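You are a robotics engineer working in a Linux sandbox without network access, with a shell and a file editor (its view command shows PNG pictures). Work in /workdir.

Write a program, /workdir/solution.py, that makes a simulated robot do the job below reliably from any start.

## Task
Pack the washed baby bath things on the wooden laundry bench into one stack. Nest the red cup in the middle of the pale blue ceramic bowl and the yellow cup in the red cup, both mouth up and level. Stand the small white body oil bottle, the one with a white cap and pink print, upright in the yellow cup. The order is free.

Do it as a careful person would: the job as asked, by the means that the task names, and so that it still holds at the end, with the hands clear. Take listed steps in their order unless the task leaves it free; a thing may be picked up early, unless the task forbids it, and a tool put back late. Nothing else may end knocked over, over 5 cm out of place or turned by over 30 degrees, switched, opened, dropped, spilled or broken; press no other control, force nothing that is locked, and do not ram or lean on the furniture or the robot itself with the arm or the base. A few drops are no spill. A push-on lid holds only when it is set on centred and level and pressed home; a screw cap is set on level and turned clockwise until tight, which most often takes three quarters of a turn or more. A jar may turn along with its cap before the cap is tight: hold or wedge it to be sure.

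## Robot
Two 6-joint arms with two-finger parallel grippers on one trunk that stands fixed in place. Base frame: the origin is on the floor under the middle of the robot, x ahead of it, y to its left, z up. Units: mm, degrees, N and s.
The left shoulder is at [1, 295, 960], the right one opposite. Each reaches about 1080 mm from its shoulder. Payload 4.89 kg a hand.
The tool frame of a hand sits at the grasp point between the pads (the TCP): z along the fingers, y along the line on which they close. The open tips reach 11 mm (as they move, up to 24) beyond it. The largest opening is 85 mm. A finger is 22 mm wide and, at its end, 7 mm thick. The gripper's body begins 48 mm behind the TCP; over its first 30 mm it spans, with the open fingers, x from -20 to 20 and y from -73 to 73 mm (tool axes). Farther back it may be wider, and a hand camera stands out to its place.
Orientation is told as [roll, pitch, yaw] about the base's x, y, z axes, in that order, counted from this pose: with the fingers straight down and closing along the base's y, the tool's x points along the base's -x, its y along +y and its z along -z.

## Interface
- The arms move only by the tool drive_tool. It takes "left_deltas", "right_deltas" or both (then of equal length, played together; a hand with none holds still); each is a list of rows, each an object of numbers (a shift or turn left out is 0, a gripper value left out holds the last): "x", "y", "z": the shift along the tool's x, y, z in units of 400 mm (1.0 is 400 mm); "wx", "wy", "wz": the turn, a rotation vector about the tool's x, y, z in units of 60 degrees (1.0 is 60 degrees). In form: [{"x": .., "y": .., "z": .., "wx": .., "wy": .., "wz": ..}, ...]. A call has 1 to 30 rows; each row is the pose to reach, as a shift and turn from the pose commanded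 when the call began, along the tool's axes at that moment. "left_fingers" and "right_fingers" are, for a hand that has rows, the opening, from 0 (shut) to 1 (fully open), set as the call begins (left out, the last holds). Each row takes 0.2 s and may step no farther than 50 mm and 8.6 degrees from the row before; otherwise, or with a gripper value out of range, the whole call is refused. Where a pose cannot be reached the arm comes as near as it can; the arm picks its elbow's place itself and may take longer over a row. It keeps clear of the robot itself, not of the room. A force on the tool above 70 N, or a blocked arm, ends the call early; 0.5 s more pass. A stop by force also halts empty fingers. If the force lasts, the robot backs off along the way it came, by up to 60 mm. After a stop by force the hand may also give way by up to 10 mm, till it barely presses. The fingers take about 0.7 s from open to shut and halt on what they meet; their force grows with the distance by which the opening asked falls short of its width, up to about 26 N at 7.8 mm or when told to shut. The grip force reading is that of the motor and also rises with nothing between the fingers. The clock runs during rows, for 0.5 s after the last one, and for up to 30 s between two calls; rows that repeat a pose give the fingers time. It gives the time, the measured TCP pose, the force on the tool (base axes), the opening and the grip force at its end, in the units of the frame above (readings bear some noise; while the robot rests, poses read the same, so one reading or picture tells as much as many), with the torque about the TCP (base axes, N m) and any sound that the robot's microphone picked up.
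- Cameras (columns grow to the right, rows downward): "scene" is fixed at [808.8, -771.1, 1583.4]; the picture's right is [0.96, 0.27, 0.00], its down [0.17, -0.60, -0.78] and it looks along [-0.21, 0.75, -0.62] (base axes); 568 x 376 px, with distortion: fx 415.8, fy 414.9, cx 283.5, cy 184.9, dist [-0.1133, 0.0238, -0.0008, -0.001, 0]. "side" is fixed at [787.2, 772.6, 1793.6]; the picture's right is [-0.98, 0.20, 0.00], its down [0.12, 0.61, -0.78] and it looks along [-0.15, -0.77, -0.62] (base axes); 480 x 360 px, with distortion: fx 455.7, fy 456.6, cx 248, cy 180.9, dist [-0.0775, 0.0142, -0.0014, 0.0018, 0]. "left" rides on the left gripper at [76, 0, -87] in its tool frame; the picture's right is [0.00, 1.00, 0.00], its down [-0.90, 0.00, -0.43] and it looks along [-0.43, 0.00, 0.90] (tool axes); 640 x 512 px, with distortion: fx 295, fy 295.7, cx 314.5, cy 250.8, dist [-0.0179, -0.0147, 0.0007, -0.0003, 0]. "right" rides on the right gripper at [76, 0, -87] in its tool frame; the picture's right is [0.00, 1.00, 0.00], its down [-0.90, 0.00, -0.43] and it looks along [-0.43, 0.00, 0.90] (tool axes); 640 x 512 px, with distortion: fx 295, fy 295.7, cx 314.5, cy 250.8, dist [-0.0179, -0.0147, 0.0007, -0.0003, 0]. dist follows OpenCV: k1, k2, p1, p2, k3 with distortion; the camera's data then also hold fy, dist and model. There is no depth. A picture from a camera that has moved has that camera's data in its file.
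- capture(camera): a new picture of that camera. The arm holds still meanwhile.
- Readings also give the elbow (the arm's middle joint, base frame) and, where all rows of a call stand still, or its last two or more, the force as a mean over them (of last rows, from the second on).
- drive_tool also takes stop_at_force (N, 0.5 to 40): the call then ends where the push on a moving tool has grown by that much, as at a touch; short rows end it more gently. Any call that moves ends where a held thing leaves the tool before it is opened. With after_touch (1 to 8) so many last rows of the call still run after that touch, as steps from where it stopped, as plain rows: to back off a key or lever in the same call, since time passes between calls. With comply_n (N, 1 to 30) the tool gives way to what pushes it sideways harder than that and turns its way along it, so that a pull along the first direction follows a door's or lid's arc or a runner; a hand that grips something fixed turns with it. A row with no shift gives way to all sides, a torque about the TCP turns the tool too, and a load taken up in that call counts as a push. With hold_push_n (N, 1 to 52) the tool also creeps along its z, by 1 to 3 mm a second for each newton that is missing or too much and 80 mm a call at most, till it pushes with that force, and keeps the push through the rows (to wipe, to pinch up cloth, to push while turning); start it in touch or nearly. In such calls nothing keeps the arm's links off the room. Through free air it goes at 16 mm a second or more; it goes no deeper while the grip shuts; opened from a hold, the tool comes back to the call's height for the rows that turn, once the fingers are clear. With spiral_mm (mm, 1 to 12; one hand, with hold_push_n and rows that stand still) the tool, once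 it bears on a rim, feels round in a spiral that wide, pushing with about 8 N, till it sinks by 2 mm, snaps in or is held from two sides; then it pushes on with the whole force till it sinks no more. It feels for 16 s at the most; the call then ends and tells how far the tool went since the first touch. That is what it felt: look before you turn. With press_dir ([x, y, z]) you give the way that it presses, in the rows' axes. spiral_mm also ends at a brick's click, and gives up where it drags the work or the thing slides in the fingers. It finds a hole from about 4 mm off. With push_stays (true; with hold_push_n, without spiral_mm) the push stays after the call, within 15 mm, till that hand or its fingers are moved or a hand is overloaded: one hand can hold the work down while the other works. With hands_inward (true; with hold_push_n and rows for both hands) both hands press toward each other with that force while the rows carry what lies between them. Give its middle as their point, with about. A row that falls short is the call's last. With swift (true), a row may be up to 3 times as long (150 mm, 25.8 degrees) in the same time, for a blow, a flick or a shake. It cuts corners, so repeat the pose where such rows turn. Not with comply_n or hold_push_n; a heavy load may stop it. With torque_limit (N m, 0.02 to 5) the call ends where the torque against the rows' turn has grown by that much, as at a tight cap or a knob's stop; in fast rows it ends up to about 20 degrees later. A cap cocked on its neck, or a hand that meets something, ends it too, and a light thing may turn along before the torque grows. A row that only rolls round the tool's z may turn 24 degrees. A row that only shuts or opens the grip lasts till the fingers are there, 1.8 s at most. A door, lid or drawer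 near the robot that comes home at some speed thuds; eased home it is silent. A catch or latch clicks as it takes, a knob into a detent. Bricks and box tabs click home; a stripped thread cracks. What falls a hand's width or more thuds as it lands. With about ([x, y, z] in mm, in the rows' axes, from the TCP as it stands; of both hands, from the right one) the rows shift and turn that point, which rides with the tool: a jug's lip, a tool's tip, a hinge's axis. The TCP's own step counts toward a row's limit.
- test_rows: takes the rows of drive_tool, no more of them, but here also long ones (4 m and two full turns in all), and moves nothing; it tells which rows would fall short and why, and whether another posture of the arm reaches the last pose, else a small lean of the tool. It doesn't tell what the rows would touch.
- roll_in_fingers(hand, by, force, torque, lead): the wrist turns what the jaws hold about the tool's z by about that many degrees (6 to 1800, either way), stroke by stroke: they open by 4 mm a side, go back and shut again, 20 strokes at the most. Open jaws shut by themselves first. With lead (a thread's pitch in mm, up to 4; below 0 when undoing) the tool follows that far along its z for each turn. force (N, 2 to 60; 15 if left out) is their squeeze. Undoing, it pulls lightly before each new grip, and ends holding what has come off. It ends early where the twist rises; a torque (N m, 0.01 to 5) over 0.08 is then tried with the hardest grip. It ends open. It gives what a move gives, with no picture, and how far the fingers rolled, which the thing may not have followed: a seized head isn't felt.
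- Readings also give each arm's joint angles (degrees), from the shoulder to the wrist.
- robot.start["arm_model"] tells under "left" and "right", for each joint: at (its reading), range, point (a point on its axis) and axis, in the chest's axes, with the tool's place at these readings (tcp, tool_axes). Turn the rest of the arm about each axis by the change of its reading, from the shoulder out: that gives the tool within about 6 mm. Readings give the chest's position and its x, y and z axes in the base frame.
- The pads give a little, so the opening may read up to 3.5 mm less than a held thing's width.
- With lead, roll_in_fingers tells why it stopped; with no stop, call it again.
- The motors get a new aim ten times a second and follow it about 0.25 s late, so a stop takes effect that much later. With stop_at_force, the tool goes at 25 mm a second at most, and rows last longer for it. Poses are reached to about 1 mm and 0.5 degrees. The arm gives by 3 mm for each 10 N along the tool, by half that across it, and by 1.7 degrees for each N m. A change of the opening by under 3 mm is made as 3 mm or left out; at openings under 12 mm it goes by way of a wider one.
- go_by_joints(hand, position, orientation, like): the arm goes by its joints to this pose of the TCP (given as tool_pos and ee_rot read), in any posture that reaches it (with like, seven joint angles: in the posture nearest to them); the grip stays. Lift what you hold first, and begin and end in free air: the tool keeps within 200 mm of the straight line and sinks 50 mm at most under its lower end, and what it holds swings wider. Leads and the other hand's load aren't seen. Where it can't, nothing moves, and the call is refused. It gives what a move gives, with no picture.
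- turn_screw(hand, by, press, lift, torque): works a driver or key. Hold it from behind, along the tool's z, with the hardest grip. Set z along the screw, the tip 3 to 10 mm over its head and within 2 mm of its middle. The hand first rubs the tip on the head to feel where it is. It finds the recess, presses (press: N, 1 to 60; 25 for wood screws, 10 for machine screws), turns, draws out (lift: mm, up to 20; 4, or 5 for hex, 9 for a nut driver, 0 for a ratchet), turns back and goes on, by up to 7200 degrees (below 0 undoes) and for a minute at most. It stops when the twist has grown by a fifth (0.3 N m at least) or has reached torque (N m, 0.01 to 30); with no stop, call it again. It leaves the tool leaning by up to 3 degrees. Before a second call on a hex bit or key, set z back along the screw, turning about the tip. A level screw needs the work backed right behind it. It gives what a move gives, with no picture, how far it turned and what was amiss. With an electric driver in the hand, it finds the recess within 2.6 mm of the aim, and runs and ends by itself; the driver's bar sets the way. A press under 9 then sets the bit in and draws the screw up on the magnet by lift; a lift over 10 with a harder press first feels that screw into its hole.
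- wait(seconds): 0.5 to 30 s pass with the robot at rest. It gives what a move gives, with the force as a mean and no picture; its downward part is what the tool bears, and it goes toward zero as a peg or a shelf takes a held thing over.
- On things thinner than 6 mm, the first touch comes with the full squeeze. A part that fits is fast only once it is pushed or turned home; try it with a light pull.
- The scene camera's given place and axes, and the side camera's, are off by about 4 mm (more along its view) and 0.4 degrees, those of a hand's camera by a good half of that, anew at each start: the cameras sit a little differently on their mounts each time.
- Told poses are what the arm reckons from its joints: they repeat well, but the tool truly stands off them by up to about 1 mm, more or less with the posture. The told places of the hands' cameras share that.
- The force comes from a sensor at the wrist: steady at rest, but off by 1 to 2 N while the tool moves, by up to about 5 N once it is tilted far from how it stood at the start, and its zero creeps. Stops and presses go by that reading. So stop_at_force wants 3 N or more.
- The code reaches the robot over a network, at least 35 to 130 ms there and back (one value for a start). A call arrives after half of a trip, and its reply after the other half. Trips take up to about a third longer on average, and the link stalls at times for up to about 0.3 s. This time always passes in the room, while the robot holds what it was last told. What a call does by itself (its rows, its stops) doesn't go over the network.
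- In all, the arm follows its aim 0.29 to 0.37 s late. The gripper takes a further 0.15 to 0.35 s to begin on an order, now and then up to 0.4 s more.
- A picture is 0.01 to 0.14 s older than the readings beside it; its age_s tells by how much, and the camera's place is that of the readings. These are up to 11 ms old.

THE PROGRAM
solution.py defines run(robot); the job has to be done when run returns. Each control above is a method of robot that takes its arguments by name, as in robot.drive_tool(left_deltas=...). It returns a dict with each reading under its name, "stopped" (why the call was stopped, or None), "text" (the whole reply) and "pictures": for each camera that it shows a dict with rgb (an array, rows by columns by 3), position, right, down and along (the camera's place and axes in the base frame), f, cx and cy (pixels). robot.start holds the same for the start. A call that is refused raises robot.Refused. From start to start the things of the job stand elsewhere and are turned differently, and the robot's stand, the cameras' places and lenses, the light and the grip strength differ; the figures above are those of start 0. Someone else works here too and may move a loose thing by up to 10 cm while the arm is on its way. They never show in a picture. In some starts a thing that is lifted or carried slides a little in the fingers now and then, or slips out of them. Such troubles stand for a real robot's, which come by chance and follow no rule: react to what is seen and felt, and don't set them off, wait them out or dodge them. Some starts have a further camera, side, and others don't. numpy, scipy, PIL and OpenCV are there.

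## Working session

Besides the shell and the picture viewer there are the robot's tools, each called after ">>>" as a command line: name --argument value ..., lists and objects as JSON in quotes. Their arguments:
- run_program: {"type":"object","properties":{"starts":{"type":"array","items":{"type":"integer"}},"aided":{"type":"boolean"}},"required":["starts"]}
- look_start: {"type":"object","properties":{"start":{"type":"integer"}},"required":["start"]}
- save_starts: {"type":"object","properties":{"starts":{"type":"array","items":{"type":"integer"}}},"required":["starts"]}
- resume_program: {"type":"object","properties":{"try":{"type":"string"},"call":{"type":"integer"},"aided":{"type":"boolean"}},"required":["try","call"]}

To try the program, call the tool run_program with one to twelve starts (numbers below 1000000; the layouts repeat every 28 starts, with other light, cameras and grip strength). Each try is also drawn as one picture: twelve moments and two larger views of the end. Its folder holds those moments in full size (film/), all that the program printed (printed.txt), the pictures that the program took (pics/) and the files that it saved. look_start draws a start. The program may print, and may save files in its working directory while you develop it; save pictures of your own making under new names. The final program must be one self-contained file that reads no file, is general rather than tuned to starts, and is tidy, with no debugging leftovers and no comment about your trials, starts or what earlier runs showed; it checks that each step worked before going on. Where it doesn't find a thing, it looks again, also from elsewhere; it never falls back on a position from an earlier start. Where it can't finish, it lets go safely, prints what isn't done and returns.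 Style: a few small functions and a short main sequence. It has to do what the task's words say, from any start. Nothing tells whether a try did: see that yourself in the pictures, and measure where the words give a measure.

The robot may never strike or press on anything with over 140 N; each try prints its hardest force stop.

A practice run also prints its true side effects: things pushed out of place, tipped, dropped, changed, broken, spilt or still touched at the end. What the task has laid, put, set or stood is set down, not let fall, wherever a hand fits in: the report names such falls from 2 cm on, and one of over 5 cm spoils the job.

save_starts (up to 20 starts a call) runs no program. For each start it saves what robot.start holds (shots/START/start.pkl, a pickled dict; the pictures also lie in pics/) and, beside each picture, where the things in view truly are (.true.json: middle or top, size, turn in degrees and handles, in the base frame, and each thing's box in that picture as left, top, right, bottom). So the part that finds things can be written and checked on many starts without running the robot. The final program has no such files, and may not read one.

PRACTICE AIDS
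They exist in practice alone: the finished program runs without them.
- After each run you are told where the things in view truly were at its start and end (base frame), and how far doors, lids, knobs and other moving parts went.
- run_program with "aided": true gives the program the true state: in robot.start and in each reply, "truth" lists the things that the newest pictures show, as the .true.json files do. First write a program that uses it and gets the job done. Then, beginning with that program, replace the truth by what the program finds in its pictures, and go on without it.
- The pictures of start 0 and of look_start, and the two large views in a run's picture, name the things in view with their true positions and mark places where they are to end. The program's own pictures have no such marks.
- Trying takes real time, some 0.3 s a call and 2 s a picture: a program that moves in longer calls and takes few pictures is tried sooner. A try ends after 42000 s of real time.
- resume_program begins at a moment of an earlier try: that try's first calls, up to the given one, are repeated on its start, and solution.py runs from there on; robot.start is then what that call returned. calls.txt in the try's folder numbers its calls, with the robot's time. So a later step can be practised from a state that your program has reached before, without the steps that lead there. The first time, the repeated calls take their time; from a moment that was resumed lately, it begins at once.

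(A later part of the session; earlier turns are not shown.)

```bash
cd /workdir; mkdir -p dev; cat > dev/summ.py <<'E'
import pickle,json,glob,sys,os
for s in range(40):
    if not os.path.exists(f'shots/{s}'): continue
    d=pickle.load(open(f'shots/{s}/start.pkl','rb'))
    T={}
    for f in glob.glob(f'shots/{s}/pics/*.true.json'):
        for t in json.load(open(f))['things']:
            T[(t['name'],tuple(t.get('centre',t.get('top'))))]=t
    print(s,list(d['pictures']),d['left_tool_pos'],d['right_tool_pos'],d['left_ee_rot'],d['right_ee_rot'], d['chest position'])
    for k,t in sorted(T.items()):
        if k[0] in('stacking cup','rinse bowl','travel bottle','travel bottle cap'): print('    ',k,t['size'],t['foot_top_z'],t['tilt'],t['yaw'])
    print('      ',sorted(set(k[0] for k in T)))
E
python3 dev/summ.py
```

```text
0 ['scene', 'right', 'left', 'side'] [467.3, 80.8, 1186.5] [548.1, -355.9, 1210.6] [0.0, 0.0, 0.0] [0.0, 0.0, 0.0] [-0.1, -0.1, 960.0]
     ('rinse bowl', (636.0, 8.0, 930.0)) [120.0, 120.0, 61.0] [900.0, 961.0] 0 -23.0
     ('stacking cup', (665.0, -334.0, 923.0)) [64.0, 61.0, 45.0] [900.0, 945.0] 0 70.0
     ('stacking cup', (873.0, 0.0, 923.0)) [74.0, 70.0, 45.0] [900.0, 945.0] 0 177.0
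     ('travel bottle', (645.0, -152.0, 952.0)) [32.0, 32.0, 105.0] [900.0, 1005.0] 0 17.0
     ('travel bottle cap', (645.0, -152.0, 999.0)) [18.0, 18.0, 21.0] [989.0, 1010.0] 0 17.0
       ['alkaline battery', 'battery tester', 'battery tester button', 'battery tray', 'leather shoe', 'rechargeable battery', 'rinse bowl', 'stacking cup', 'travel bottle', 'travel bottle cap', 'yellow cup']
1 ['scene', 'right', 'left', 'side'] [467.4, 81.2, 1196.8] [572.2, -405.3, 1181.5] [0.1, 0.0, 0.0] [0.0, 0.0, 0.0] [0.2, -0.1, 959.7]
     ('rinse bowl', (668.0, 24.0, 930.0)) [120.0, 120.0, 61.0] [900.0, 961.0] 0 154.0
     ('stacking cup', (640.0, -308.0, 923.0)) [64.0, 61.0, 45.0] [900.0, 945.0] 0 156.0
     ('stacking cup', (804.0, -56.0, 923.0)) [74.0, 70.0, 45.0] [900.0, 945.0] 0 90.0
     ('travel bottle', (604.0, -117.0, 952.0)) [32.0, 32.0, 105.0] [900.0, 1005.0] 0 -106.0
     ('travel bottle cap', (604.0, -117.0, 999.0)) [18.0, 18.0, 21.0] [989.0, 1010.0] 0 -106.0
       ['alkaline battery', 'battery tester', 'battery tester button', 'battery tray', 'detector battery lid', 'detector test button', 'leather shoe', 'rechargeable battery', 'rinse bowl', 'stacking cup', 'travel bottle', 'travel bottle cap', 'yellow cup']
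2 ['scene', 'right', 'left', 'side'] [518.3, 213.7, 1201.6] [505.1, -242.2, 1236.1] [0.0, -0.1, -0.1] [0.0, 0.0, 0.1] [-0.1, -0.1, 959.8]
     ('rinse bowl', (694.0, 58.0, 930.0)) [120.0, 120.0, 61.0] [900.0, 961.0] 0 146.0
     ('stacking cup', (661.0, -163.0, 923.0)) [64.0, 61.0, 45.0] [900.0, 945.0] 0 113.0
     ('stacking cup', (836.0, 78.0, 923.0)) [74.0, 70.0, 45.0] [900.0, 945.0] 0 -16.0
     ('travel bottle', (900.0, -55.0, 952.0)) [32.0, 32.0, 105.0] [900.0, 1005.0] 0 106.0
       ['alkaline battery', 'leather shoe', 'rinse bowl', 'stacking cup', 'travel bottle', 'yellow cup']
3 ['scene', 'right', 'left', 'side'] [370.7, 115.9, 1270.3] [412.9, -233.3, 1275.1] [0.0, 0.0, 0.1] [0.0, 0.0, 0.0] [-0.0, 0.0, 960.0]
     ('rinse bowl', (708.0, 68.0, 930.0)) [120.0, 120.0, 61.0] [900.0, 961.0] 0 -128.0
     ('stacking cup', (662.0, -327.0, 923.0)) [64.0, 61.0, 45.0] [900.0, 945.0] 0 -161.0
     ('stacking cup', (863.0, 110.0, 923.0)) [74.0, 70.0, 45.0] [900.0, 945.0] 0 0.0
     ('travel bottle', (1025.0, 65.0, 952.0)) [32.0, 32.0, 105.0] [900.0, 1005.0] 0 47.0
       ['rinse bowl', 'stacking cup', 'travel bottle', 'yellow cup']
4 ['scene', 'right', 'left', 'side'] [447.7, 156.3, 1237.6] [522.1, -203.8, 1177.3] [-0.1, 0.0, 0.0] [0.0, 0.0, 0.0] [-0.2, 0.1, 960.0]
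     ('rinse bowl', (654.0, 48.0, 930.0)) [120.0, 120.0, 61.0] [900.0, 961.0] 0 162.0
     ('stacking cup', (608.0, -218.0, 923.0)) [64.0, 61.0, 45.0] [900.0, 945.0] 0 108.0
     ('stacking cup', (872.0, 49.0, 923.0)) [74.0, 70.0, 45.0] [900.0, 945.0] 0 -2.0
     ('travel bottle', (795.0, 54.0, 952.0)) [32.0, 32.0, 105.0] [900.0, 1005.0] 0 46.0
     ('travel bottle cap', (795.0, 54.0, 999.0)) [18.0, 18.0, 21.0] [989.0, 1010.0] 0 46.0
       ['alkaline battery', 'battery tester', 'battery tester button', 'battery tray', 'leather shoe', 'rechargeable battery', 'rinse bowl', 'stacking cup', 'tester slot spring', 'travel bottle', 'travel bottle cap', 'yellow cup']
5 ['scene', 'right', 'left', 'side'] [515.4, 220.9, 1203.5] [440.7, -175.8, 1234.6] [0.1, 0.1, -0.1] [0.0, -0.2, 0.0] [0.1, -0.1, 959.9]
     ('rinse bowl', (751.0, 54.0, 930.0)) [120.0, 120.0, 61.0] [900.0, 961.0] 0 -129.0
     ('stacking cup', (736.0, -191.0, 923.0)) [64.0, 61.0, 45.0] [900.0, 945.0] 0 149.0
     ('stacking cup', (913.0, 110.0, 923.0)) [74.0, 70.0, 45.0] [900.0, 945.0] 0 0.0
     ('travel bottle', (988.0, 63.0, 952.0)) [32.0, 32.0, 105.0] [900.0, 1005.0] 0 -28.0
       ['leather shoe', 'rinse bowl', 'stacking cup', 'travel bottle', 'yellow cup']
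6 ['scene', 'right', 'left', 'side'] [499.1, 254.6, 1240.8] [419.1, -221.8, 1262.0] [0.0, 0.0, 0.0] [0.0, -0.1, 0.0] [0.0, 0.1, 960.0]
     ('rinse bowl', (820.0, -65.0, 930.0)) [120.0, 120.0, 61.0] [900.0, 961.0] 0 175.0
     ('stacking cup', (644.0, -56.0, 923.0)) [64.0, 61.0, 45.0] [900.0, 945.0] 0 -44.0
     ('stacking cup', (813.0, 60.0, 923.0)) [74.0, 70.0, 45.0] [900.0, 945.0] 0 0.0
     ('travel bottle', (1011.0, -18.0, 952.0)) [32.0, 32.0, 105.0] [900.0, 1005.0] 0 1.0
       ['leather shoe', 'rinse bowl', 'stacking cup', 'travel bottle', 'yellow cup']
7 ['scene', 'right', 'left', 'side'] [375.3, 98.5, 1275.7] [463.5, -315.5, 1266.0] [0.0, 0.0, 0.0] [0.0, 0.0, 0.0] [-0.0, -0.0, 960.2]
     ('rinse bowl', (680.0, 27.0, 930.0)) [120.0, 120.0, 61.0] [900.0, 961.0] 0 -73.0
     ('stacking cup', (629.0, -376.0, 923.0)) [64.0, 61.0, 45.0] [900.0, 945.0] 0 -96.0
     ('stacking cup', (821.0, -12.0, 923.0)) [74.0, 70.0, 45.0] [900.0, 945.0] 0 0.0
     ('travel bottle', (925.0, 23.0, 952.0)) [32.0, 32.0, 105.0] [900.0, 1005.0] 0 -111.0
       ['rinse bowl', 'stacking cup', 'travel bottle', 'yellow cup']
8 ['scene', 'right', 'left', 'side'] [419.3, 221.8, 1251.1] [366.3, -128.0, 1269.3] [0.0, 0.0, 0.0] [0.0, 0.0, 0.0] [0.2, 0.1, 959.8]
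     ('rinse bowl', (797.0, 44.0, 930.0)) [120.0, 120.0, 61.0] [900.0, 961.0] 0 -89.0
     ('stacking cup', (674.0, -69.0, 923.0)) [64.0, 61.0, 45.0] [900.0, 945.0] 0 -124.0
     ('stacking cup', (863.0, 160.0, 923.0)) [74.0, 70.0, 45.0] [900.0, 945.0] 0 0.0
     ('travel bottle', (898.0, -16.0, 952.0)) [32.0, 32.0, 105.0] [900.0, 1005.0] 0 101.0
       ['rinse bowl', 'stacking cup', 'travel bottle', 'yellow cup']
9 ['scene', 'right', 'left', 'side'] [548.7, 252.6, 1186.6] [428.1, -203.6, 1277.1] [0.0, -0.1, 0.0] [0.0, 0.0, 0.0] [0.1, 0.2, 959.9]
     ('rinse bowl', (749.0, -58.0, 930.0)) [120.0, 120.0, 61.0] [900.0, 961.0] 0 -109.0
     ('stacking cup', (733.0, -195.0, 923.0)) [64.0, 61.0, 45.0] [900.0, 945.0] 0 -140.0
     ('stacking cup', (893.0, 60.0, 923.0)) [74.0, 70.0, 45.0] [900.0, 945.0] 0 -9.0
     ('travel bottle', (1002.0, 12.0, 952.0)) [32.0, 32.0, 105.0] [900.0, 1005.0] 0 158.0
       ['leather shoe', 'rinse bowl', 'stacking cup', 'travel bottle', 'yellow cup']
10 ['scene', 'right', 'left', 'side'] [476.3, 295.5, 1179.5] [515.7, -219.5, 1201.0] [0.0, 0.0, 0.0] [0.0, 0.0, 0.0] [0.1, -0.1, 959.9]
     ('rinse bowl', (777.0, 107.0, 930.0)) [120.0, 120.0, 61.0] [900.0, 961.0] 0 161.0
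     ('stacking cup', (746.0, -49.0, 923.0)) [64.0, 61.0, 45.0] [900.0, 945.0] 0 157.0
     ('stacking cup', (913.0, 160.0, 923.0)) [74.0, 70.0, 45.0] [900.0, 945.0] 0 0.0
     ('travel bottle', (916.0, 82.0, 952.0)) [32.0, 32.0, 105.0] [900.0, 1005.0] 0 -151.0
       ['leather shoe', 'rinse bowl', 'stacking cup', 'travel bottle', 'yellow cup']
11 ['scene', 'right', 'left', 'side'] [518.1, 214.7, 1185.9] [529.1, -185.0, 1185.9] [0.0, 0.0, 0.0] [0.1, 0.0, 0.0] [-0.1, 0.0, 959.9]
     ('rinse bowl', (654.0, 122.0, 930.0)) [120.0, 120.0, 61.0] [900.0, 961.0] 0 149.0
     ('stacking cup', (657.0, -11.0, 923.0)) [64.0, 61.0, 45.0] [900.0, 945.0] 0 -177.0
     ('stacking cup', (813.0, 160.0, 923.0)) [74.0, 70.0, 45.0] [900.0, 945.0] 0 0.0
     ('travel bottle', (637.0, -97.0, 952.0)) [32.0, 32.0, 105.0] [900.0, 1005.0] 0 -130.0
     ('travel bottle cap', (637.0, -97.0, 999.0)) [18.0, 18.0, 21.0] [989.0, 1010.0] 0 -130.0
       ['alkaline battery', 'battery tester', 'battery tester button', 'battery tray', 'leather shoe', 'rechargeable battery', 'rinse bowl', 'stacking cup', 'tester slot spring', 'travel bottle', 'travel bottle cap', 'yellow cup']
12 ['scene', 'right', 'left', 'side'] [504.9, 244.1, 1235.9] [415.1, -230.1, 1257.7] [0.0, 0.0, 0.0] [0.0, -0.1, 0.0] [-0.1, 0.1, 959.9]
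     ('rinse bowl', (695.0, 61.0, 930.0)) [120.0, 120.0, 61.0] [900.0, 961.0] 0 40.0
     ('stacking cup', (712.0, -216.0, 923.0)) [64.0, 61.0, 45.0] [900.0, 945.0] 0 -44.0
     ('stacking cup', (863.0, 110.0, 923.0)) [74.0, 70.0, 45.0] [900.0, 945.0] 0 0.0
     ('travel bottle', (668.0, -67.0, 952.0)) [32.0, 32.0, 105.0] [900.0, 1005.0] 0 163.0
     ('travel bottle cap', (668.0, -67.0, 999.0)) [18.0, 18.0, 21.0] [989.0, 1010.0] 0 163.0
       ['leather shoe', 'rinse bowl', 'stacking cup', 'travel bottle', 'travel bottle cap', 'yellow cup']
13 ['scene', 'right', 'left', 'side'] [358.3, 149.0, 1280.2] [505.2, -243.3, 1215.3] [0.0, 0.0, 0.0] [0.1, 0.1, -0.2] [-0.0, -0.0, 960.0]
     ('rinse bowl', (717.0, 139.0, 930.0)) [120.0, 120.0, 61.0] [900.0, 961.0] 0 -97.0
     ('stacking cup', (729.0, -51.0, 923.0)) [64.0, 61.0, 45.0] [900.0, 945.0] 0 -97.0
     ('stacking cup', (885.0, 39.0, 923.0)) [74.0, 70.0, 45.0] [900.0, 945.0] 0 116.0
     ('travel bottle', (1009.0, 92.0, 952.0)) [32.0, 32.0, 105.0] [900.0, 1005.0] 0 4.0
       ['alkaline battery', 'battery tray', 'rechargeable battery', 'rinse bowl', 'stacking cup', 'tester slot spring', 'travel bottle', 'yellow cup']
14 ['scene', 'right', 'left', 'side'] [371.1, 112.5, 1269.6] [493.5, -265.6, 1188.2] [0.0, 0.0, 0.0] [0.0, 0.0, 0.0] [-0.0, -0.0, 959.9]
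     ('rinse bowl', (730.0, 83.0, 930.0)) [120.0, 120.0, 61.0] [900.0, 961.0] 0 -20.0
     ('stacking cup', (660.0, -353.0, 923.0)) [64.0, 61.0, 45.0] [900.0, 945.0] 0 -13.0
     ('stacking cup', (863.0, 110.0, 923.0)) [74.0, 70.0, 45.0] [900.0, 945.0] 0 0.0
     ('travel bottle', (921.0, -51.0, 952.0)) [32.0, 32.0, 105.0] [900.0, 1005.0] 0 -37.0
       ['alkaline battery', 'battery tray', 'rechargeable battery', 'rinse bowl', 'stacking cup', 'tester slot spring', 'travel bottle', 'yellow cup']
15 ['scene', 'right', 'left', 'side'] [432.5, 194.4, 1232.8] [510.0, -233.5, 1173.2] [0.0, 0.0, 0.0] [0.0, 0.0, 0.0] [-0.1, -0.1, 960.0]
     ('rinse bowl', (703.0, 58.0, 930.0)) [120.0, 120.0, 61.0] [900.0, 961.0] 0 100.0
     ('stacking cup', (703.0, -135.0, 923.0)) [64.0, 61.0, 45.0] [900.0, 945.0] 0 91.0
     ('stacking cup', (863.0, 110.0, 923.0)) [74.0, 70.0, 45.0] [900.0, 945.0] 0 0.0
     ('travel bottle', (1008.0, -147.0, 952.0)) [32.0, 32.0, 105.0] [900.0, 1005.0] 0 -41.0
       ['alkaline battery', 'battery tester', 'battery tester button', 'battery tray', 'rechargeable battery', 'rinse bowl', 'stacking cup', 'travel bottle', 'yellow cup']
16 ['scene', 'right', 'left', 'side'] [376.8, 90.9, 1225.0] [409.0, -239.9, 1269.0] [0.0, 0.0, 0.0] [0.0, 0.0, 0.0] [0.1, -0.0, 960.0]
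     ('rinse bowl', (714.0, -43.0, 930.0)) [120.0, 120.0, 61.0] [900.0, 961.0] 0 143.0
     ('stacking cup', (683.0, -276.0, 923.0)) [64.0, 61.0, 45.0] [900.0, 945.0] 0 -161.0
     ('stacking cup', (885.0, -1.0, 923.0)) [74.0, 70.0, 45.0] [900.0, 945.0] 0 96.0
     ('travel bottle', (868.0, 75.0, 952.0)) [32.0, 32.0, 105.0] [900.0, 1005.0] 0 -19.0
       ['rinse bowl', 'stacking cup', 'travel bottle', 'yellow cup']
17 ['scene', 'right', 'left', 'side'] [401.4, 253.0, 1280.2] [461.9, -108.3, 1209.9] [0.0, 0.0, 0.0] [0.0, 0.0, 0.0] [0.0, 0.1, 959.8]
     ('rinse bowl', (694.0, 102.0, 930.0)) [120.0, 120.0, 61.0] [900.0, 961.0] 0 -39.0
     ('stacking cup', (682.0, -59.0, 923.0)) [64.0, 61.0, 45.0] [900.0, 945.0] 0 -101.0
     ('stacking cup', (863.0, 160.0, 923.0)) [74.0, 70.0, 45.0] [900.0, 945.0] 0 0.0
     ('travel bottle', (1000.0, 109.0, 952.0)) [32.0, 32.0, 105.0] [900.0, 1005.0] 0 57.0
       ['rinse bowl', 'stacking cup', 'travel bottle', 'yellow cup']
18 ['scene', 'right', 'left', 'side'] [512.1, 228.4, 1172.9] [421.4, -216.6, 1267.0] [0.0, 0.0, 0.0] [0.0, 0.0, 0.0] [-0.1, 0.2, 960.0]
     ('rinse bowl', (736.0, 109.0, 930.0)) [120.0, 120.0, 61.0] [900.0, 961.0] 0 25.0
     ('stacking cup', (715.0, -230.0, 923.0)) [64.0, 61.0, 45.0] [900.0, 945.0] 0 164.0
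     ('stacking cup', (913.0, 160.0, 923.0)) [74.0, 70.0, 45.0] [900.0, 945.0] 0 0.0
     ('travel bottle', (878.0, 13.0, 952.0)) [32.0, 32.0, 105.0] [900.0, 1005.0] 0 37.0
       ['leather shoe', 'rinse bowl', 'stacking cup', 'travel bottle', 'yellow cup']
19 ['scene', 'right', 'left', 'side'] [449.6, 149.7, 1205.5] [486.2, -279.3, 1243.8] [0.0, 0.0, 0.0] [0.0, 0.0, 0.0] [0.1, -0.1, 960.0]
     ('rinse bowl', (737.0, -11.0, 930.0)) [120.0, 120.0, 61.0] [900.0, 961.0] 0 -71.0
     ('stacking cup', (678.0, -313.0, 923.0)) [64.0, 61.0, 45.0] [900.0, 945.0] 0 59.0
     ('stacking cup', (863.0, 110.0, 923.0)) [74.0, 70.0, 45.0] [900.0, 945.0] 0 0.0
     ('travel bottle', (952.0, 38.0, 952.0)) [32.0, 32.0, 105.0] [900.0, 1005.0] 0 31.0
       ['leather shoe', 'rinse bowl', 'stacking cup', 'travel bottle', 'yellow cup']
20 ['scene', 'right', 'left', 'side'] [510.8, 230.6, 1173.0] [354.0, -158.2, 1279.5] [0.0, 0.0, 0.0] [0.1, 0.0, 0.0] [0.1, 0.0, 959.8]
     ('rinse bowl', (764.0, 2.0, 930.0)) [120.0, 120.0, 61.0] [900.0, 961.0] 0 50.0
     ('stacking cup', (707.0, -251.0, 923.0)) [64.0, 61.0, 45.0] [900.0, 945.0] 0 -1.0
     ('stacking cup', (913.0, 110.0, 923.0)) [74.0, 70.0, 45.0] [900.0, 945.0] 0 0.0
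     ('travel bottle', (916.0, -34.0, 952.0)) [32.0, 32.0, 105.0] [900.0, 1005.0] 0 -74.0
       ['leather shoe', 'rinse bowl', 'stacking cup', 'travel bottle', 'yellow cup']
21 ['scene', 'right', 'left', 'side'] [525.6, 197.0, 1186.2] [514.2, -223.6, 1178.6] [-0.1, 0.0, 0.1] [0.1, 0.0, -0.1] [0.1, -0.1, 960.1]
     ('rinse bowl', (703.0, -85.0, 930.0)) [120.0, 120.0, 61.0] [900.0, 961.0] 0 169.0
     ('stacking cup', (701.0, -253.0, 923.0)) [64.0, 61.0, 45.0] [900.0, 945.0] 0 -12.0
     ('stacking cup', (883.0, 6.0, 923.0)) [74.0, 70.0, 45.0] [900.0, 945.0] 0 56.0
     ('travel bottle', (794.0, 102.0, 952.0)) [32.0, 32.0, 105.0] [900.0, 1005.0] 0 171.0
     ('travel bottle cap', (794.0, 102.0, 999.0)) [18.0, 18.0, 21.0] [989.0, 1010.0] 0 171.0
       ['alkaline battery', 'battery tester', 'battery tester button', 'battery tray', 'leather shoe', 'rechargeable battery', 'rinse bowl', 'stacking cup', 'tester slot spring', 'travel bottle', 'travel bottle cap', 'yellow cup']
22 ['scene', 'right', 'left', 'side'] [461.8, 107.5, 1207.5] [506.5, -239.6, 1222.3] [0.0, 0.0, 0.0] [0.0, 0.0, 0.0] [-0.0, 0.0, 960.0]
     ('rinse bowl', (708.0, 32.0, 930.0)) [120.0, 120.0, 61.0] [900.0, 961.0] 0 -40.0
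     ('stacking cup', (663.0, -275.0, 923.0)) [64.0, 61.0, 45.0] [900.0, 945.0] 0 -58.0
     ('stacking cup', (871.0, 39.0, 923.0)) [74.0, 70.0, 45.0] [900.0, 945.0] 0 96.0
     ('travel bottle', (674.0, -120.0, 952.0)) [32.0, 32.0, 105.0] [900.0, 1005.0] 0 -25.0
     ('travel bottle cap', (674.0, -120.0, 999.0)) [18.0, 18.0, 21.0] [989.0, 1010.0] 0 -25.0
       ['alkaline battery', 'battery tray', 'leather shoe', 'rechargeable battery', 'rinse bowl', 'stacking cup', 'tester slot spring', 'travel bottle', 'travel bottle cap', 'yellow cup']
23 ['scene', 'right', 'left', 'side'] [379.5, 81.3, 1233.2] [550.0, -357.0, 1176.8] [0.0, 0.0, 0.0] [0.0, 0.0, 0.0] [0.2, -0.0, 960.1]
     ('rinse bowl', (690.0, -141.0, 930.0)) [120.0, 120.0, 61.0] [900.0, 961.0] 0 -139.0
     ('stacking cup', (709.0, -361.0, 923.0)) [64.0, 61.0, 45.0] [900.0, 945.0] 0 17.0
     ('stacking cup', (886.0, -78.0, 923.0)) [74.0, 70.0, 45.0] [900.0, 945.0] 0 104.0
     ('travel bottle', (886.0, -298.0, 952.0)) [32.0, 32.0, 105.0] [900.0, 1005.0] 0 66.0
     ('travel bottle cap', (886.0, -298.0, 999.0)) [18.0, 18.0, 21.0] [989.0, 1010.0] 0 66.0
       ['alkaline battery', 'battery tester', 'battery tester button', 'battery tray', 'rechargeable battery', 'rinse bowl', 'stacking cup', 'travel bottle', 'travel bottle cap', 'yellow cup']
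24 ['scene', 'right', 'left', 'side'] [540.5, 251.0, 1209.1] [536.0, -164.3, 1177.1] [0.0, 0.0, 0.0] [0.0, 0.0, 0.0] [0.1, 0.1, 960.0]
     ('rinse bowl', (716.0, 47.0, 930.0)) [120.0, 120.0, 61.0] [900.0, 961.0] 0 48.0
     ('stacking cup', (669.0, -188.0, 923.0)) [64.0, 61.0, 45.0] [900.0, 945.0] 0 -42.0
     ('stacking cup', (863.0, 160.0, 923.0)) [74.0, 70.0, 45.0] [900.0, 945.0] 0 0.0
     ('travel bottle', (999.0, 114.0, 952.0)) [32.0, 32.0, 105.0] [900.0, 1005.0] 0 -145.0
       ['alkaline battery', 'battery tester', 'battery tester button', 'battery tray', 'leather shoe', 'rechargeable battery', 'rinse bowl', 'stacking cup', 'tester slot spring', 'travel bottle', 'yellow cup']
25 ['scene', 'right', 'left', 'side'] [518.2, 214.2, 1193.3] [497.9, -258.5, 1245.5] [0.0, 0.0, 0.0] [0.0, 0.0, 0.0] [-0.0, -0.1, 959.9]
     ('rinse bowl', (738.0, 31.0, 930.0)) [120.0, 120.0, 61.0] [900.0, 961.0] 0 176.0
     ('stacking cup', (704.0, -174.0, 923.0)) [64.0, 61.0, 45.0] [900.0, 945.0] 0 -178.0
     ('stacking cup', (724.0, 159.0, 923.0)) [74.0, 70.0, 45.0] [900.0, 945.0] 0 -48.0
     ('travel bottle', (991.0, -97.0, 952.0)) [32.0, 32.0, 105.0] [900.0, 1005.0] 0 100.0
       ['leather shoe', 'rinse bowl', 'stacking cup', 'travel bottle', 'yellow cup']
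26 ['scene', 'right', 'left', 'side'] [424.5, 211.4, 1256.3] [440.0, -176.0, 1261.5] [0.0, 0.0, 0.0] [0.0, 0.0, 0.1] [0.1, -0.1, 959.9]
     ('rinse bowl', (692.0, 49.0, 930.0)) [120.0, 120.0, 61.0] [900.0, 961.0] 0 -145.0
     ('stacking cup', (664.0, -147.0, 923.0)) [64.0, 61.0, 45.0] [900.0, 945.0] 0 -151.0
     ('stacking cup', (863.0, 110.0, 923.0)) [74.0, 70.0, 45.0] [900.0, 945.0] 0 0.0
     ('travel bottle', (913.0, -37.0, 952.0)) [32.0, 32.0, 105.0] [900.0, 1005.0] 0 65.0
       ['rinse bowl', 'stacking cup', 'travel bottle', 'yellow cup']
27 ['scene', 'right', 'left', 'side'] [418.4, 547.5, 1192.0] [528.2, -382.6, 1180.9] [0.0, 0.0, 0.1] [-0.2, 0.0, 0.0] [0.3, -0.0, 960.0]
     ('rinse bowl', (711.0, -23.0, 930.0)) [120.0, 120.0, 61.0] [900.0, 961.0] 0 10.0
     ('stacking cup', (713.0, -410.0, 923.0)) [64.0, 61.0, 45.0] [900.0, 945.0] 0 62.0
     ('stacking cup', (863.0, 60.0, 923.0)) [74.0, 70.0, 45.0] [900.0, 945.0] 0 0.0
     ('travel bottle', (942.0, -243.0, 952.0)) [32.0, 32.0, 105.0] [900.0, 1005.0] 0 -91.0
       ['alkaline battery', 'battery tester button', 'battery tray', 'rechargeable battery', 'rinse bowl', 'stacking cup', 'tester slot spring', 'travel bottle', 'yellow cup']
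28 ['scene', 'right', 'left', 'side'] [393.5, 564.8, 1199.5] [486.9, -277.2, 1212.4] [0.0, 0.0, -0.1] [0.1, -0.1, 0.0] [-0.0, 0.1, 959.9]
     ('rinse bowl', (636.0, 8.0, 930.0)) [120.0, 120.0, 61.0] [900.0, 961.0] 0 -23.0
     ('stacking cup', (665.0, -334.0, 923.0)) [64.0, 61.0, 45.0] [900.0, 945.0] 0 70.0
     ('stacking cup', (873.0, 0.0, 923.0)) [74.0, 70.0, 45.0] [900.0, 945.0] 0 177.0
     ('travel bottle', (645.0, -152.0, 952.0)) [32.0, 32.0, 105.0] [900.0, 1005.0] 0 17.0
     ('travel bottle cap', (645.0, -152.0, 999.0)) [18.0, 18.0, 21.0] [989.0, 1010.0] 0 17.0
       ['alkaline battery', 'battery tester', 'battery tester button', 'battery tray', 'rechargeable battery', 'rinse bowl', 'stacking cup', 'tester slot spring', 'travel bottle', 'travel bottle cap', 'yellow cup']
29 ['scene', 'right', 'left', 'side'] [374.0, 101.9, 1270.9] [493.9, -398.0, 1229.3] [0.0, 0.0, 0.0] [-0.1, 0.0, 0.0] [0.1, 0.2, 960.0]
     ('rinse bowl', (668.0, 24.0, 930.0)) [120.0, 120.0, 61.0] [900.0, 961.0] 0 154.0
     ('stacking cup', (640.0, -308.0, 923.0)) [64.0, 61.0, 45.0] [900.0, 945.0] 0 156.0
     ('stacking cup', (804.0, -56.0, 923.0)) [74.0, 70.0, 45.0] [900.0, 945.0] 0 90.0
     ('travel bottle', (604.0, -117.0, 952.0)) [32.0, 32.0, 105.0] [900.0, 1005.0] 0 -106.0
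     ('travel bottle cap', (604.0, -117.0, 999.0)) [18.0, 18.0, 21.0] [989.0, 1010.0] 0 -106.0
       ['alkaline battery', 'battery tray', 'rechargeable battery', 'rinse bowl', 'stacking cup', 'tester slot spring', 'travel bottle', 'travel bottle cap', 'yellow cup']
30 ['scene', 'right', 'left', 'side'] [443.4, 167.7, 1250.6] [441.8, -173.2, 1233.9] [0.0, 0.0, 0.1] [0.0, -0.1, 0.0] [-0.1, 0.1, 960.0]
     ('rinse bowl', (694.0, 58.0, 930.0)) [120.0, 120.0, 61.0] [900.0, 961.0] 0 146.0
     ('stacking cup', (661.0, -163.0, 923.0)) [64.0, 61.0, 45.0] [900.0, 945.0] 0 113.0
     ('stacking cup', (836.0, 78.0, 923.0)) [74.0, 70.0, 45.0] [900.0, 945.0] 0 -16.0
     ('travel bottle', (900.0, -55.0, 952.0)) [32.0, 32.0, 105.0] [900.0, 1005.0] 0 106.0
       ['rinse bowl', 'stacking cup', 'travel bottle', 'yellow cup']
31 ['scene', 'right', 'left', 'side'] [371.5, 605.4, 1262.7] [509.7, -315.7, 1222.0] [0.0, 0.0, 0.0] [-0.1, 0.0, 0.0] [-0.1, -0.1, 959.9]
     ('rinse bowl', (708.0, 68.0, 930.0)) [120.0, 120.0, 61.0] [900.0, 961.0] 0 -128.0
     ('stacking cup', (662.0, -327.0, 923.0)) [64.0, 61.0, 45.0] [900.0, 945.0] 0 -161.0
     ('stacking cup', (863.0, 110.0, 923.0)) [74.0, 70.0, 45.0] [900.0, 945.0] 0 0.0
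     ('travel bottle', (1025.0, 65.0, 952.0)) [32.0, 32.0, 105.0] [900.0, 1005.0] 0 47.0
       ['alkaline battery', 'battery tray', 'rechargeable battery', 'rinse bowl', 'stacking cup', 'travel bottle', 'yellow cup']
32 ['scene', 'right', 'left', 'side'] [459.7, 117.7, 1198.1] [503.7, -245.9, 1228.6] [0.0, 0.0, 0.0] [0.0, 0.0, 0.0] [-0.0, -0.1, 960.0]
     ('rinse bowl', (654.0, 48.0, 930.0)) [120.0, 120.0, 61.0] [900.0, 961.0] 0 162.0
     ('stacking cup', (608.0, -218.0, 923.0)) [64.0, 61.0, 45.0] [900.0, 945.0] 0 108.0
     ('stacking cup', (872.0, 49.0, 923.0)) [74.0, 70.0, 45.0] [900.0, 945.0] 0 -2.0
     ('travel bottle', (795.0, 54.0, 952.0)) [32.0, 32.0, 105.0] [900.0, 1005.0] 0 46.0
     ('travel bottle cap', (795.0, 54.0, 999.0)) [18.0, 18.0, 21.0] [989.0, 1010.0] 0 46.0
       ['alkaline battery', 'battery tester', 'battery tester button', 'battery tray', 'leather shoe', 'rechargeable battery', 'rinse bowl', 'stacking cup', 'tester slot spring', 'travel bottle', 'travel bottle cap', 'yellow cup']
33 ['scene', 'right', 'left', 'side'] [364.3, 133.5, 1270.5] [369.9, -118.7, 1275.9] [0.0, 0.0, 0.0] [0.0, 0.1, 0.0] [0.0, -0.1, 960.2]
     ('rinse bowl', (751.0, 54.0, 930.0)) [120.0, 120.0, 61.0] [900.0, 961.0] 0 -129.0
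     ('stacking cup', (736.0, -191.0, 923.0)) [64.0, 61.0, 45.0] [900.0, 945.0] 0 149.0
     ('stacking cup', (913.0, 110.0, 923.0)) [74.0, 70.0, 45.0] [900.0, 945.0] 0 0.0
     ('travel bottle', (988.0, 63.0, 952.0)) [32.0, 32.0, 105.0] [900.0, 1005.0] 0 -28.0
       ['rinse bowl', 'stacking cup', 'travel bottle', 'yellow cup']
34 ['scene', 'right', 'left', 'side'] [454.2, 135.5, 1221.0] [448.7, -154.7, 1217.2] [-0.1, -0.1, 0.0] [0.0, -0.1, 0.0] [-0.1, -0.1, 959.8]
     ('rinse bowl', (820.0, -65.0, 930.0)) [120.0, 120.0, 61.0] [900.0, 961.0] 0 175.0
     ('stacking cup', (644.0, -56.0, 923.0)) [64.0, 61.0, 45.0] [900.0, 945.0] 0 -44.0
     ('stacking cup', (813.0, 60.0, 923.0)) [74.0, 70.0, 45.0] [900.0, 945.0] 0 0.0
     ('travel bottle', (1011.0, -18.0, 952.0)) [32.0, 32.0, 105.0] [900.0, 1005.0] 0 1.0
       ['battery tester button', 'leather shoe', 'rinse bowl', 'stacking cup', 'travel bottle', 'yellow cup']
35 ['scene', 'right', 'left', 'side'] [468.1, 78.2, 1192.7] [506.1, -319.8, 1221.6] [0.0, 0.0, 0.0] [0.0, 0.0, 0.0] [-0.0, -0.1, 959.9]
     ('rinse bowl', (680.0, 27.0, 930.0)) [120.0, 120.0, 61.0] [900.0, 961.0] 0 -73.0
     ('stacking cup', (629.0, -376.0, 923.0)) [64.0, 61.0, 45.0] [900.0, 945.0] 0 -96.0
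     ('stacking cup', (821.0, -12.0, 923.0)) [74.0, 70.0, 45.0] [900.0, 945.0] 0 0.0
     ('travel bottle', (925.0, 23.0, 952.0)) [32.0, 32.0, 105.0] [900.0, 1005.0] 0 -111.0
       ['alkaline battery', 'battery tester', 'battery tester button', 'battery tray', 'leather shoe', 'rechargeable battery', 'rinse bowl', 'stacking cup', 'tester slot spring', 'travel bottle', 'yellow cup']
36 ['scene', 'right', 'left', 'side'] [410.8, 235.7, 1258.5] [445.5, -162.4, 1241.1] [0.0, 0.2, 0.0] [0.0, 0.0, 0.0] [-0.1, -0.1, 960.0]
     ('rinse bowl', (797.0, 44.0, 930.0)) [120.0, 120.0, 61.0] [900.0, 961.0] 0 -89.0
     ('stacking cup', (674.0, -69.0, 923.0)) [64.0, 61.0, 45.0] [900.0, 945.0] 0 -124.0
     ('stacking cup', (863.0, 160.0, 923.0)) [74.0, 70.0, 45.0] [900.0, 945.0] 0 0.0
     ('travel bottle', (898.0, -16.0, 952.0)) [32.0, 32.0, 105.0] [900.0, 1005.0] 0 101.0
       ['rinse bowl', 'stacking cup', 'travel bottle', 'yellow cup']
37 ['scene', 'right', 'left', 'side'] [453.7, 138.9, 1189.6] [551.8, -319.3, 1205.5] [0.1, 0.1, -0.1] [0.0, 0.1, 0.0] [0.3, -0.1, 960.1]
     ('rinse bowl', (749.0, -58.0, 930.0)) [120.0, 120.0, 61.0] [900.0, 961.0] 0 -109.0
     ('stacking cup', (733.0, -195.0, 923.0)) [64.0, 61.0, 45.0] [900.0, 945.0] 0 -140.0
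     ('stacking cup', (893.0, 60.0, 923.0)) [74.0, 70.0, 45.0] [900.0, 945.0] 0 -9.0
     ('travel bottle', (1002.0, 12.0, 952.0)) [32.0, 32.0, 105.0] [900.0, 1005.0] 0 158.0
       ['alkaline battery', 'battery tray', 'leather shoe', 'rechargeable battery', 'rinse bowl', 'stacking cup', 'tester slot spring', 'travel bottle', 'yellow cup']
38 ['scene', 'right', 'left', 'side'] [512.3, 227.6, 1207.6] [375.3, -97.4, 1278.6] [0.0, -0.1, 0.0] [0.0, 0.0, 0.0] [-0.0, -0.0, 960.1]
     ('rinse bowl', (777.0, 107.0, 930.0)) [120.0, 120.0, 61.0] [900.0, 961.0] 0 161.0
     ('stacking cup', (746.0, -49.0, 923.0)) [64.0, 61.0, 45.0] [900.0, 945.0] 0 157.0
     ('stacking cup', (913.0, 160.0, 923.0)) [74.0, 70.0, 45.0] [900.0, 945.0] 0 0.0
     ('travel bottle', (916.0, 82.0, 952.0)) [32.0, 32.0, 105.0] [900.0, 1005.0] 0 -151.0
       ['leather shoe', 'rinse bowl', 'stacking cup', 'travel bottle', 'yellow cup']
39 ['scene', 'right', 'left', 'side'] [486.0, 279.3, 1235.8] [447.0, -157.8, 1218.8] [0.0, 0.0, 0.0] [0.0, -0.1, 0.1] [-0.0, 0.1, 960.2]
     ('rinse bowl', (654.0, 122.0, 930.0)) [120.0, 120.0, 61.0] [900.0, 961.0] 0 149.0
     ('stacking cup', (657.0, -11.0, 923.0)) [64.0, 61.0, 45.0] [900.0, 945.0] 0 -177.0
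     ('stacking cup', (813.0, 160.0, 923.0)) [74.0, 70.0, 45.0] [900.0, 945.0] 0 0.0
     ('travel bottle', (637.0, -97.0, 952.0)) [32.0, 32.0, 105.0] [900.0, 1005.0] 0 -130.0
     ('travel bottle cap', (637.0, -97.0, 999.0)) [18.0, 18.0, 21.0] [989.0, 1010.0] 0 -130.0
       ['alkaline battery', 'leather shoe', 'rinse bowl', 'stacking cup', 'travel bottle', 'travel bottle cap', 'yellow cup']
```

```bash
cd /workdir; cat > dev/mont.py <<'E'
import pickle,sys,cv2,numpy as np
cam=sys.argv[1]; a,b=int(sys.argv[2]),int(sys.argv[3]); nc=int(sys.argv[4])
ims=[]
for s in range(a,b):
    d=pickle.load(open(f'shots/{s}/start.pkl','rb'))
    im=d['pictures'][cam]['rgb'][:,:,::-1].copy()
    cv2.putText(im,str(s),(5,20),0,0.7,(0,255,0),2); ims.append(im)
H=max(i.shape[0] for i in ims);W=max(i.shape[1] for i in ims)
ims=[np.pad(i,((0,H-i.shape[0]),(0,W-i.shape[1]),(0,0))) for i in ims]
while len(ims)%nc: ims.append(ims[0]*0)
cv2.imwrite(sys.argv[5],np.vstack([np.hstack(ims[i:i+nc]) for i in range(0,len(ims),nc)]))
E
python3 dev/mont.py scene 0 12 3 dev/m1.png; python3 dev/mont.py right 0 6 3 dev/m2.png
```

```text
(no output)
```

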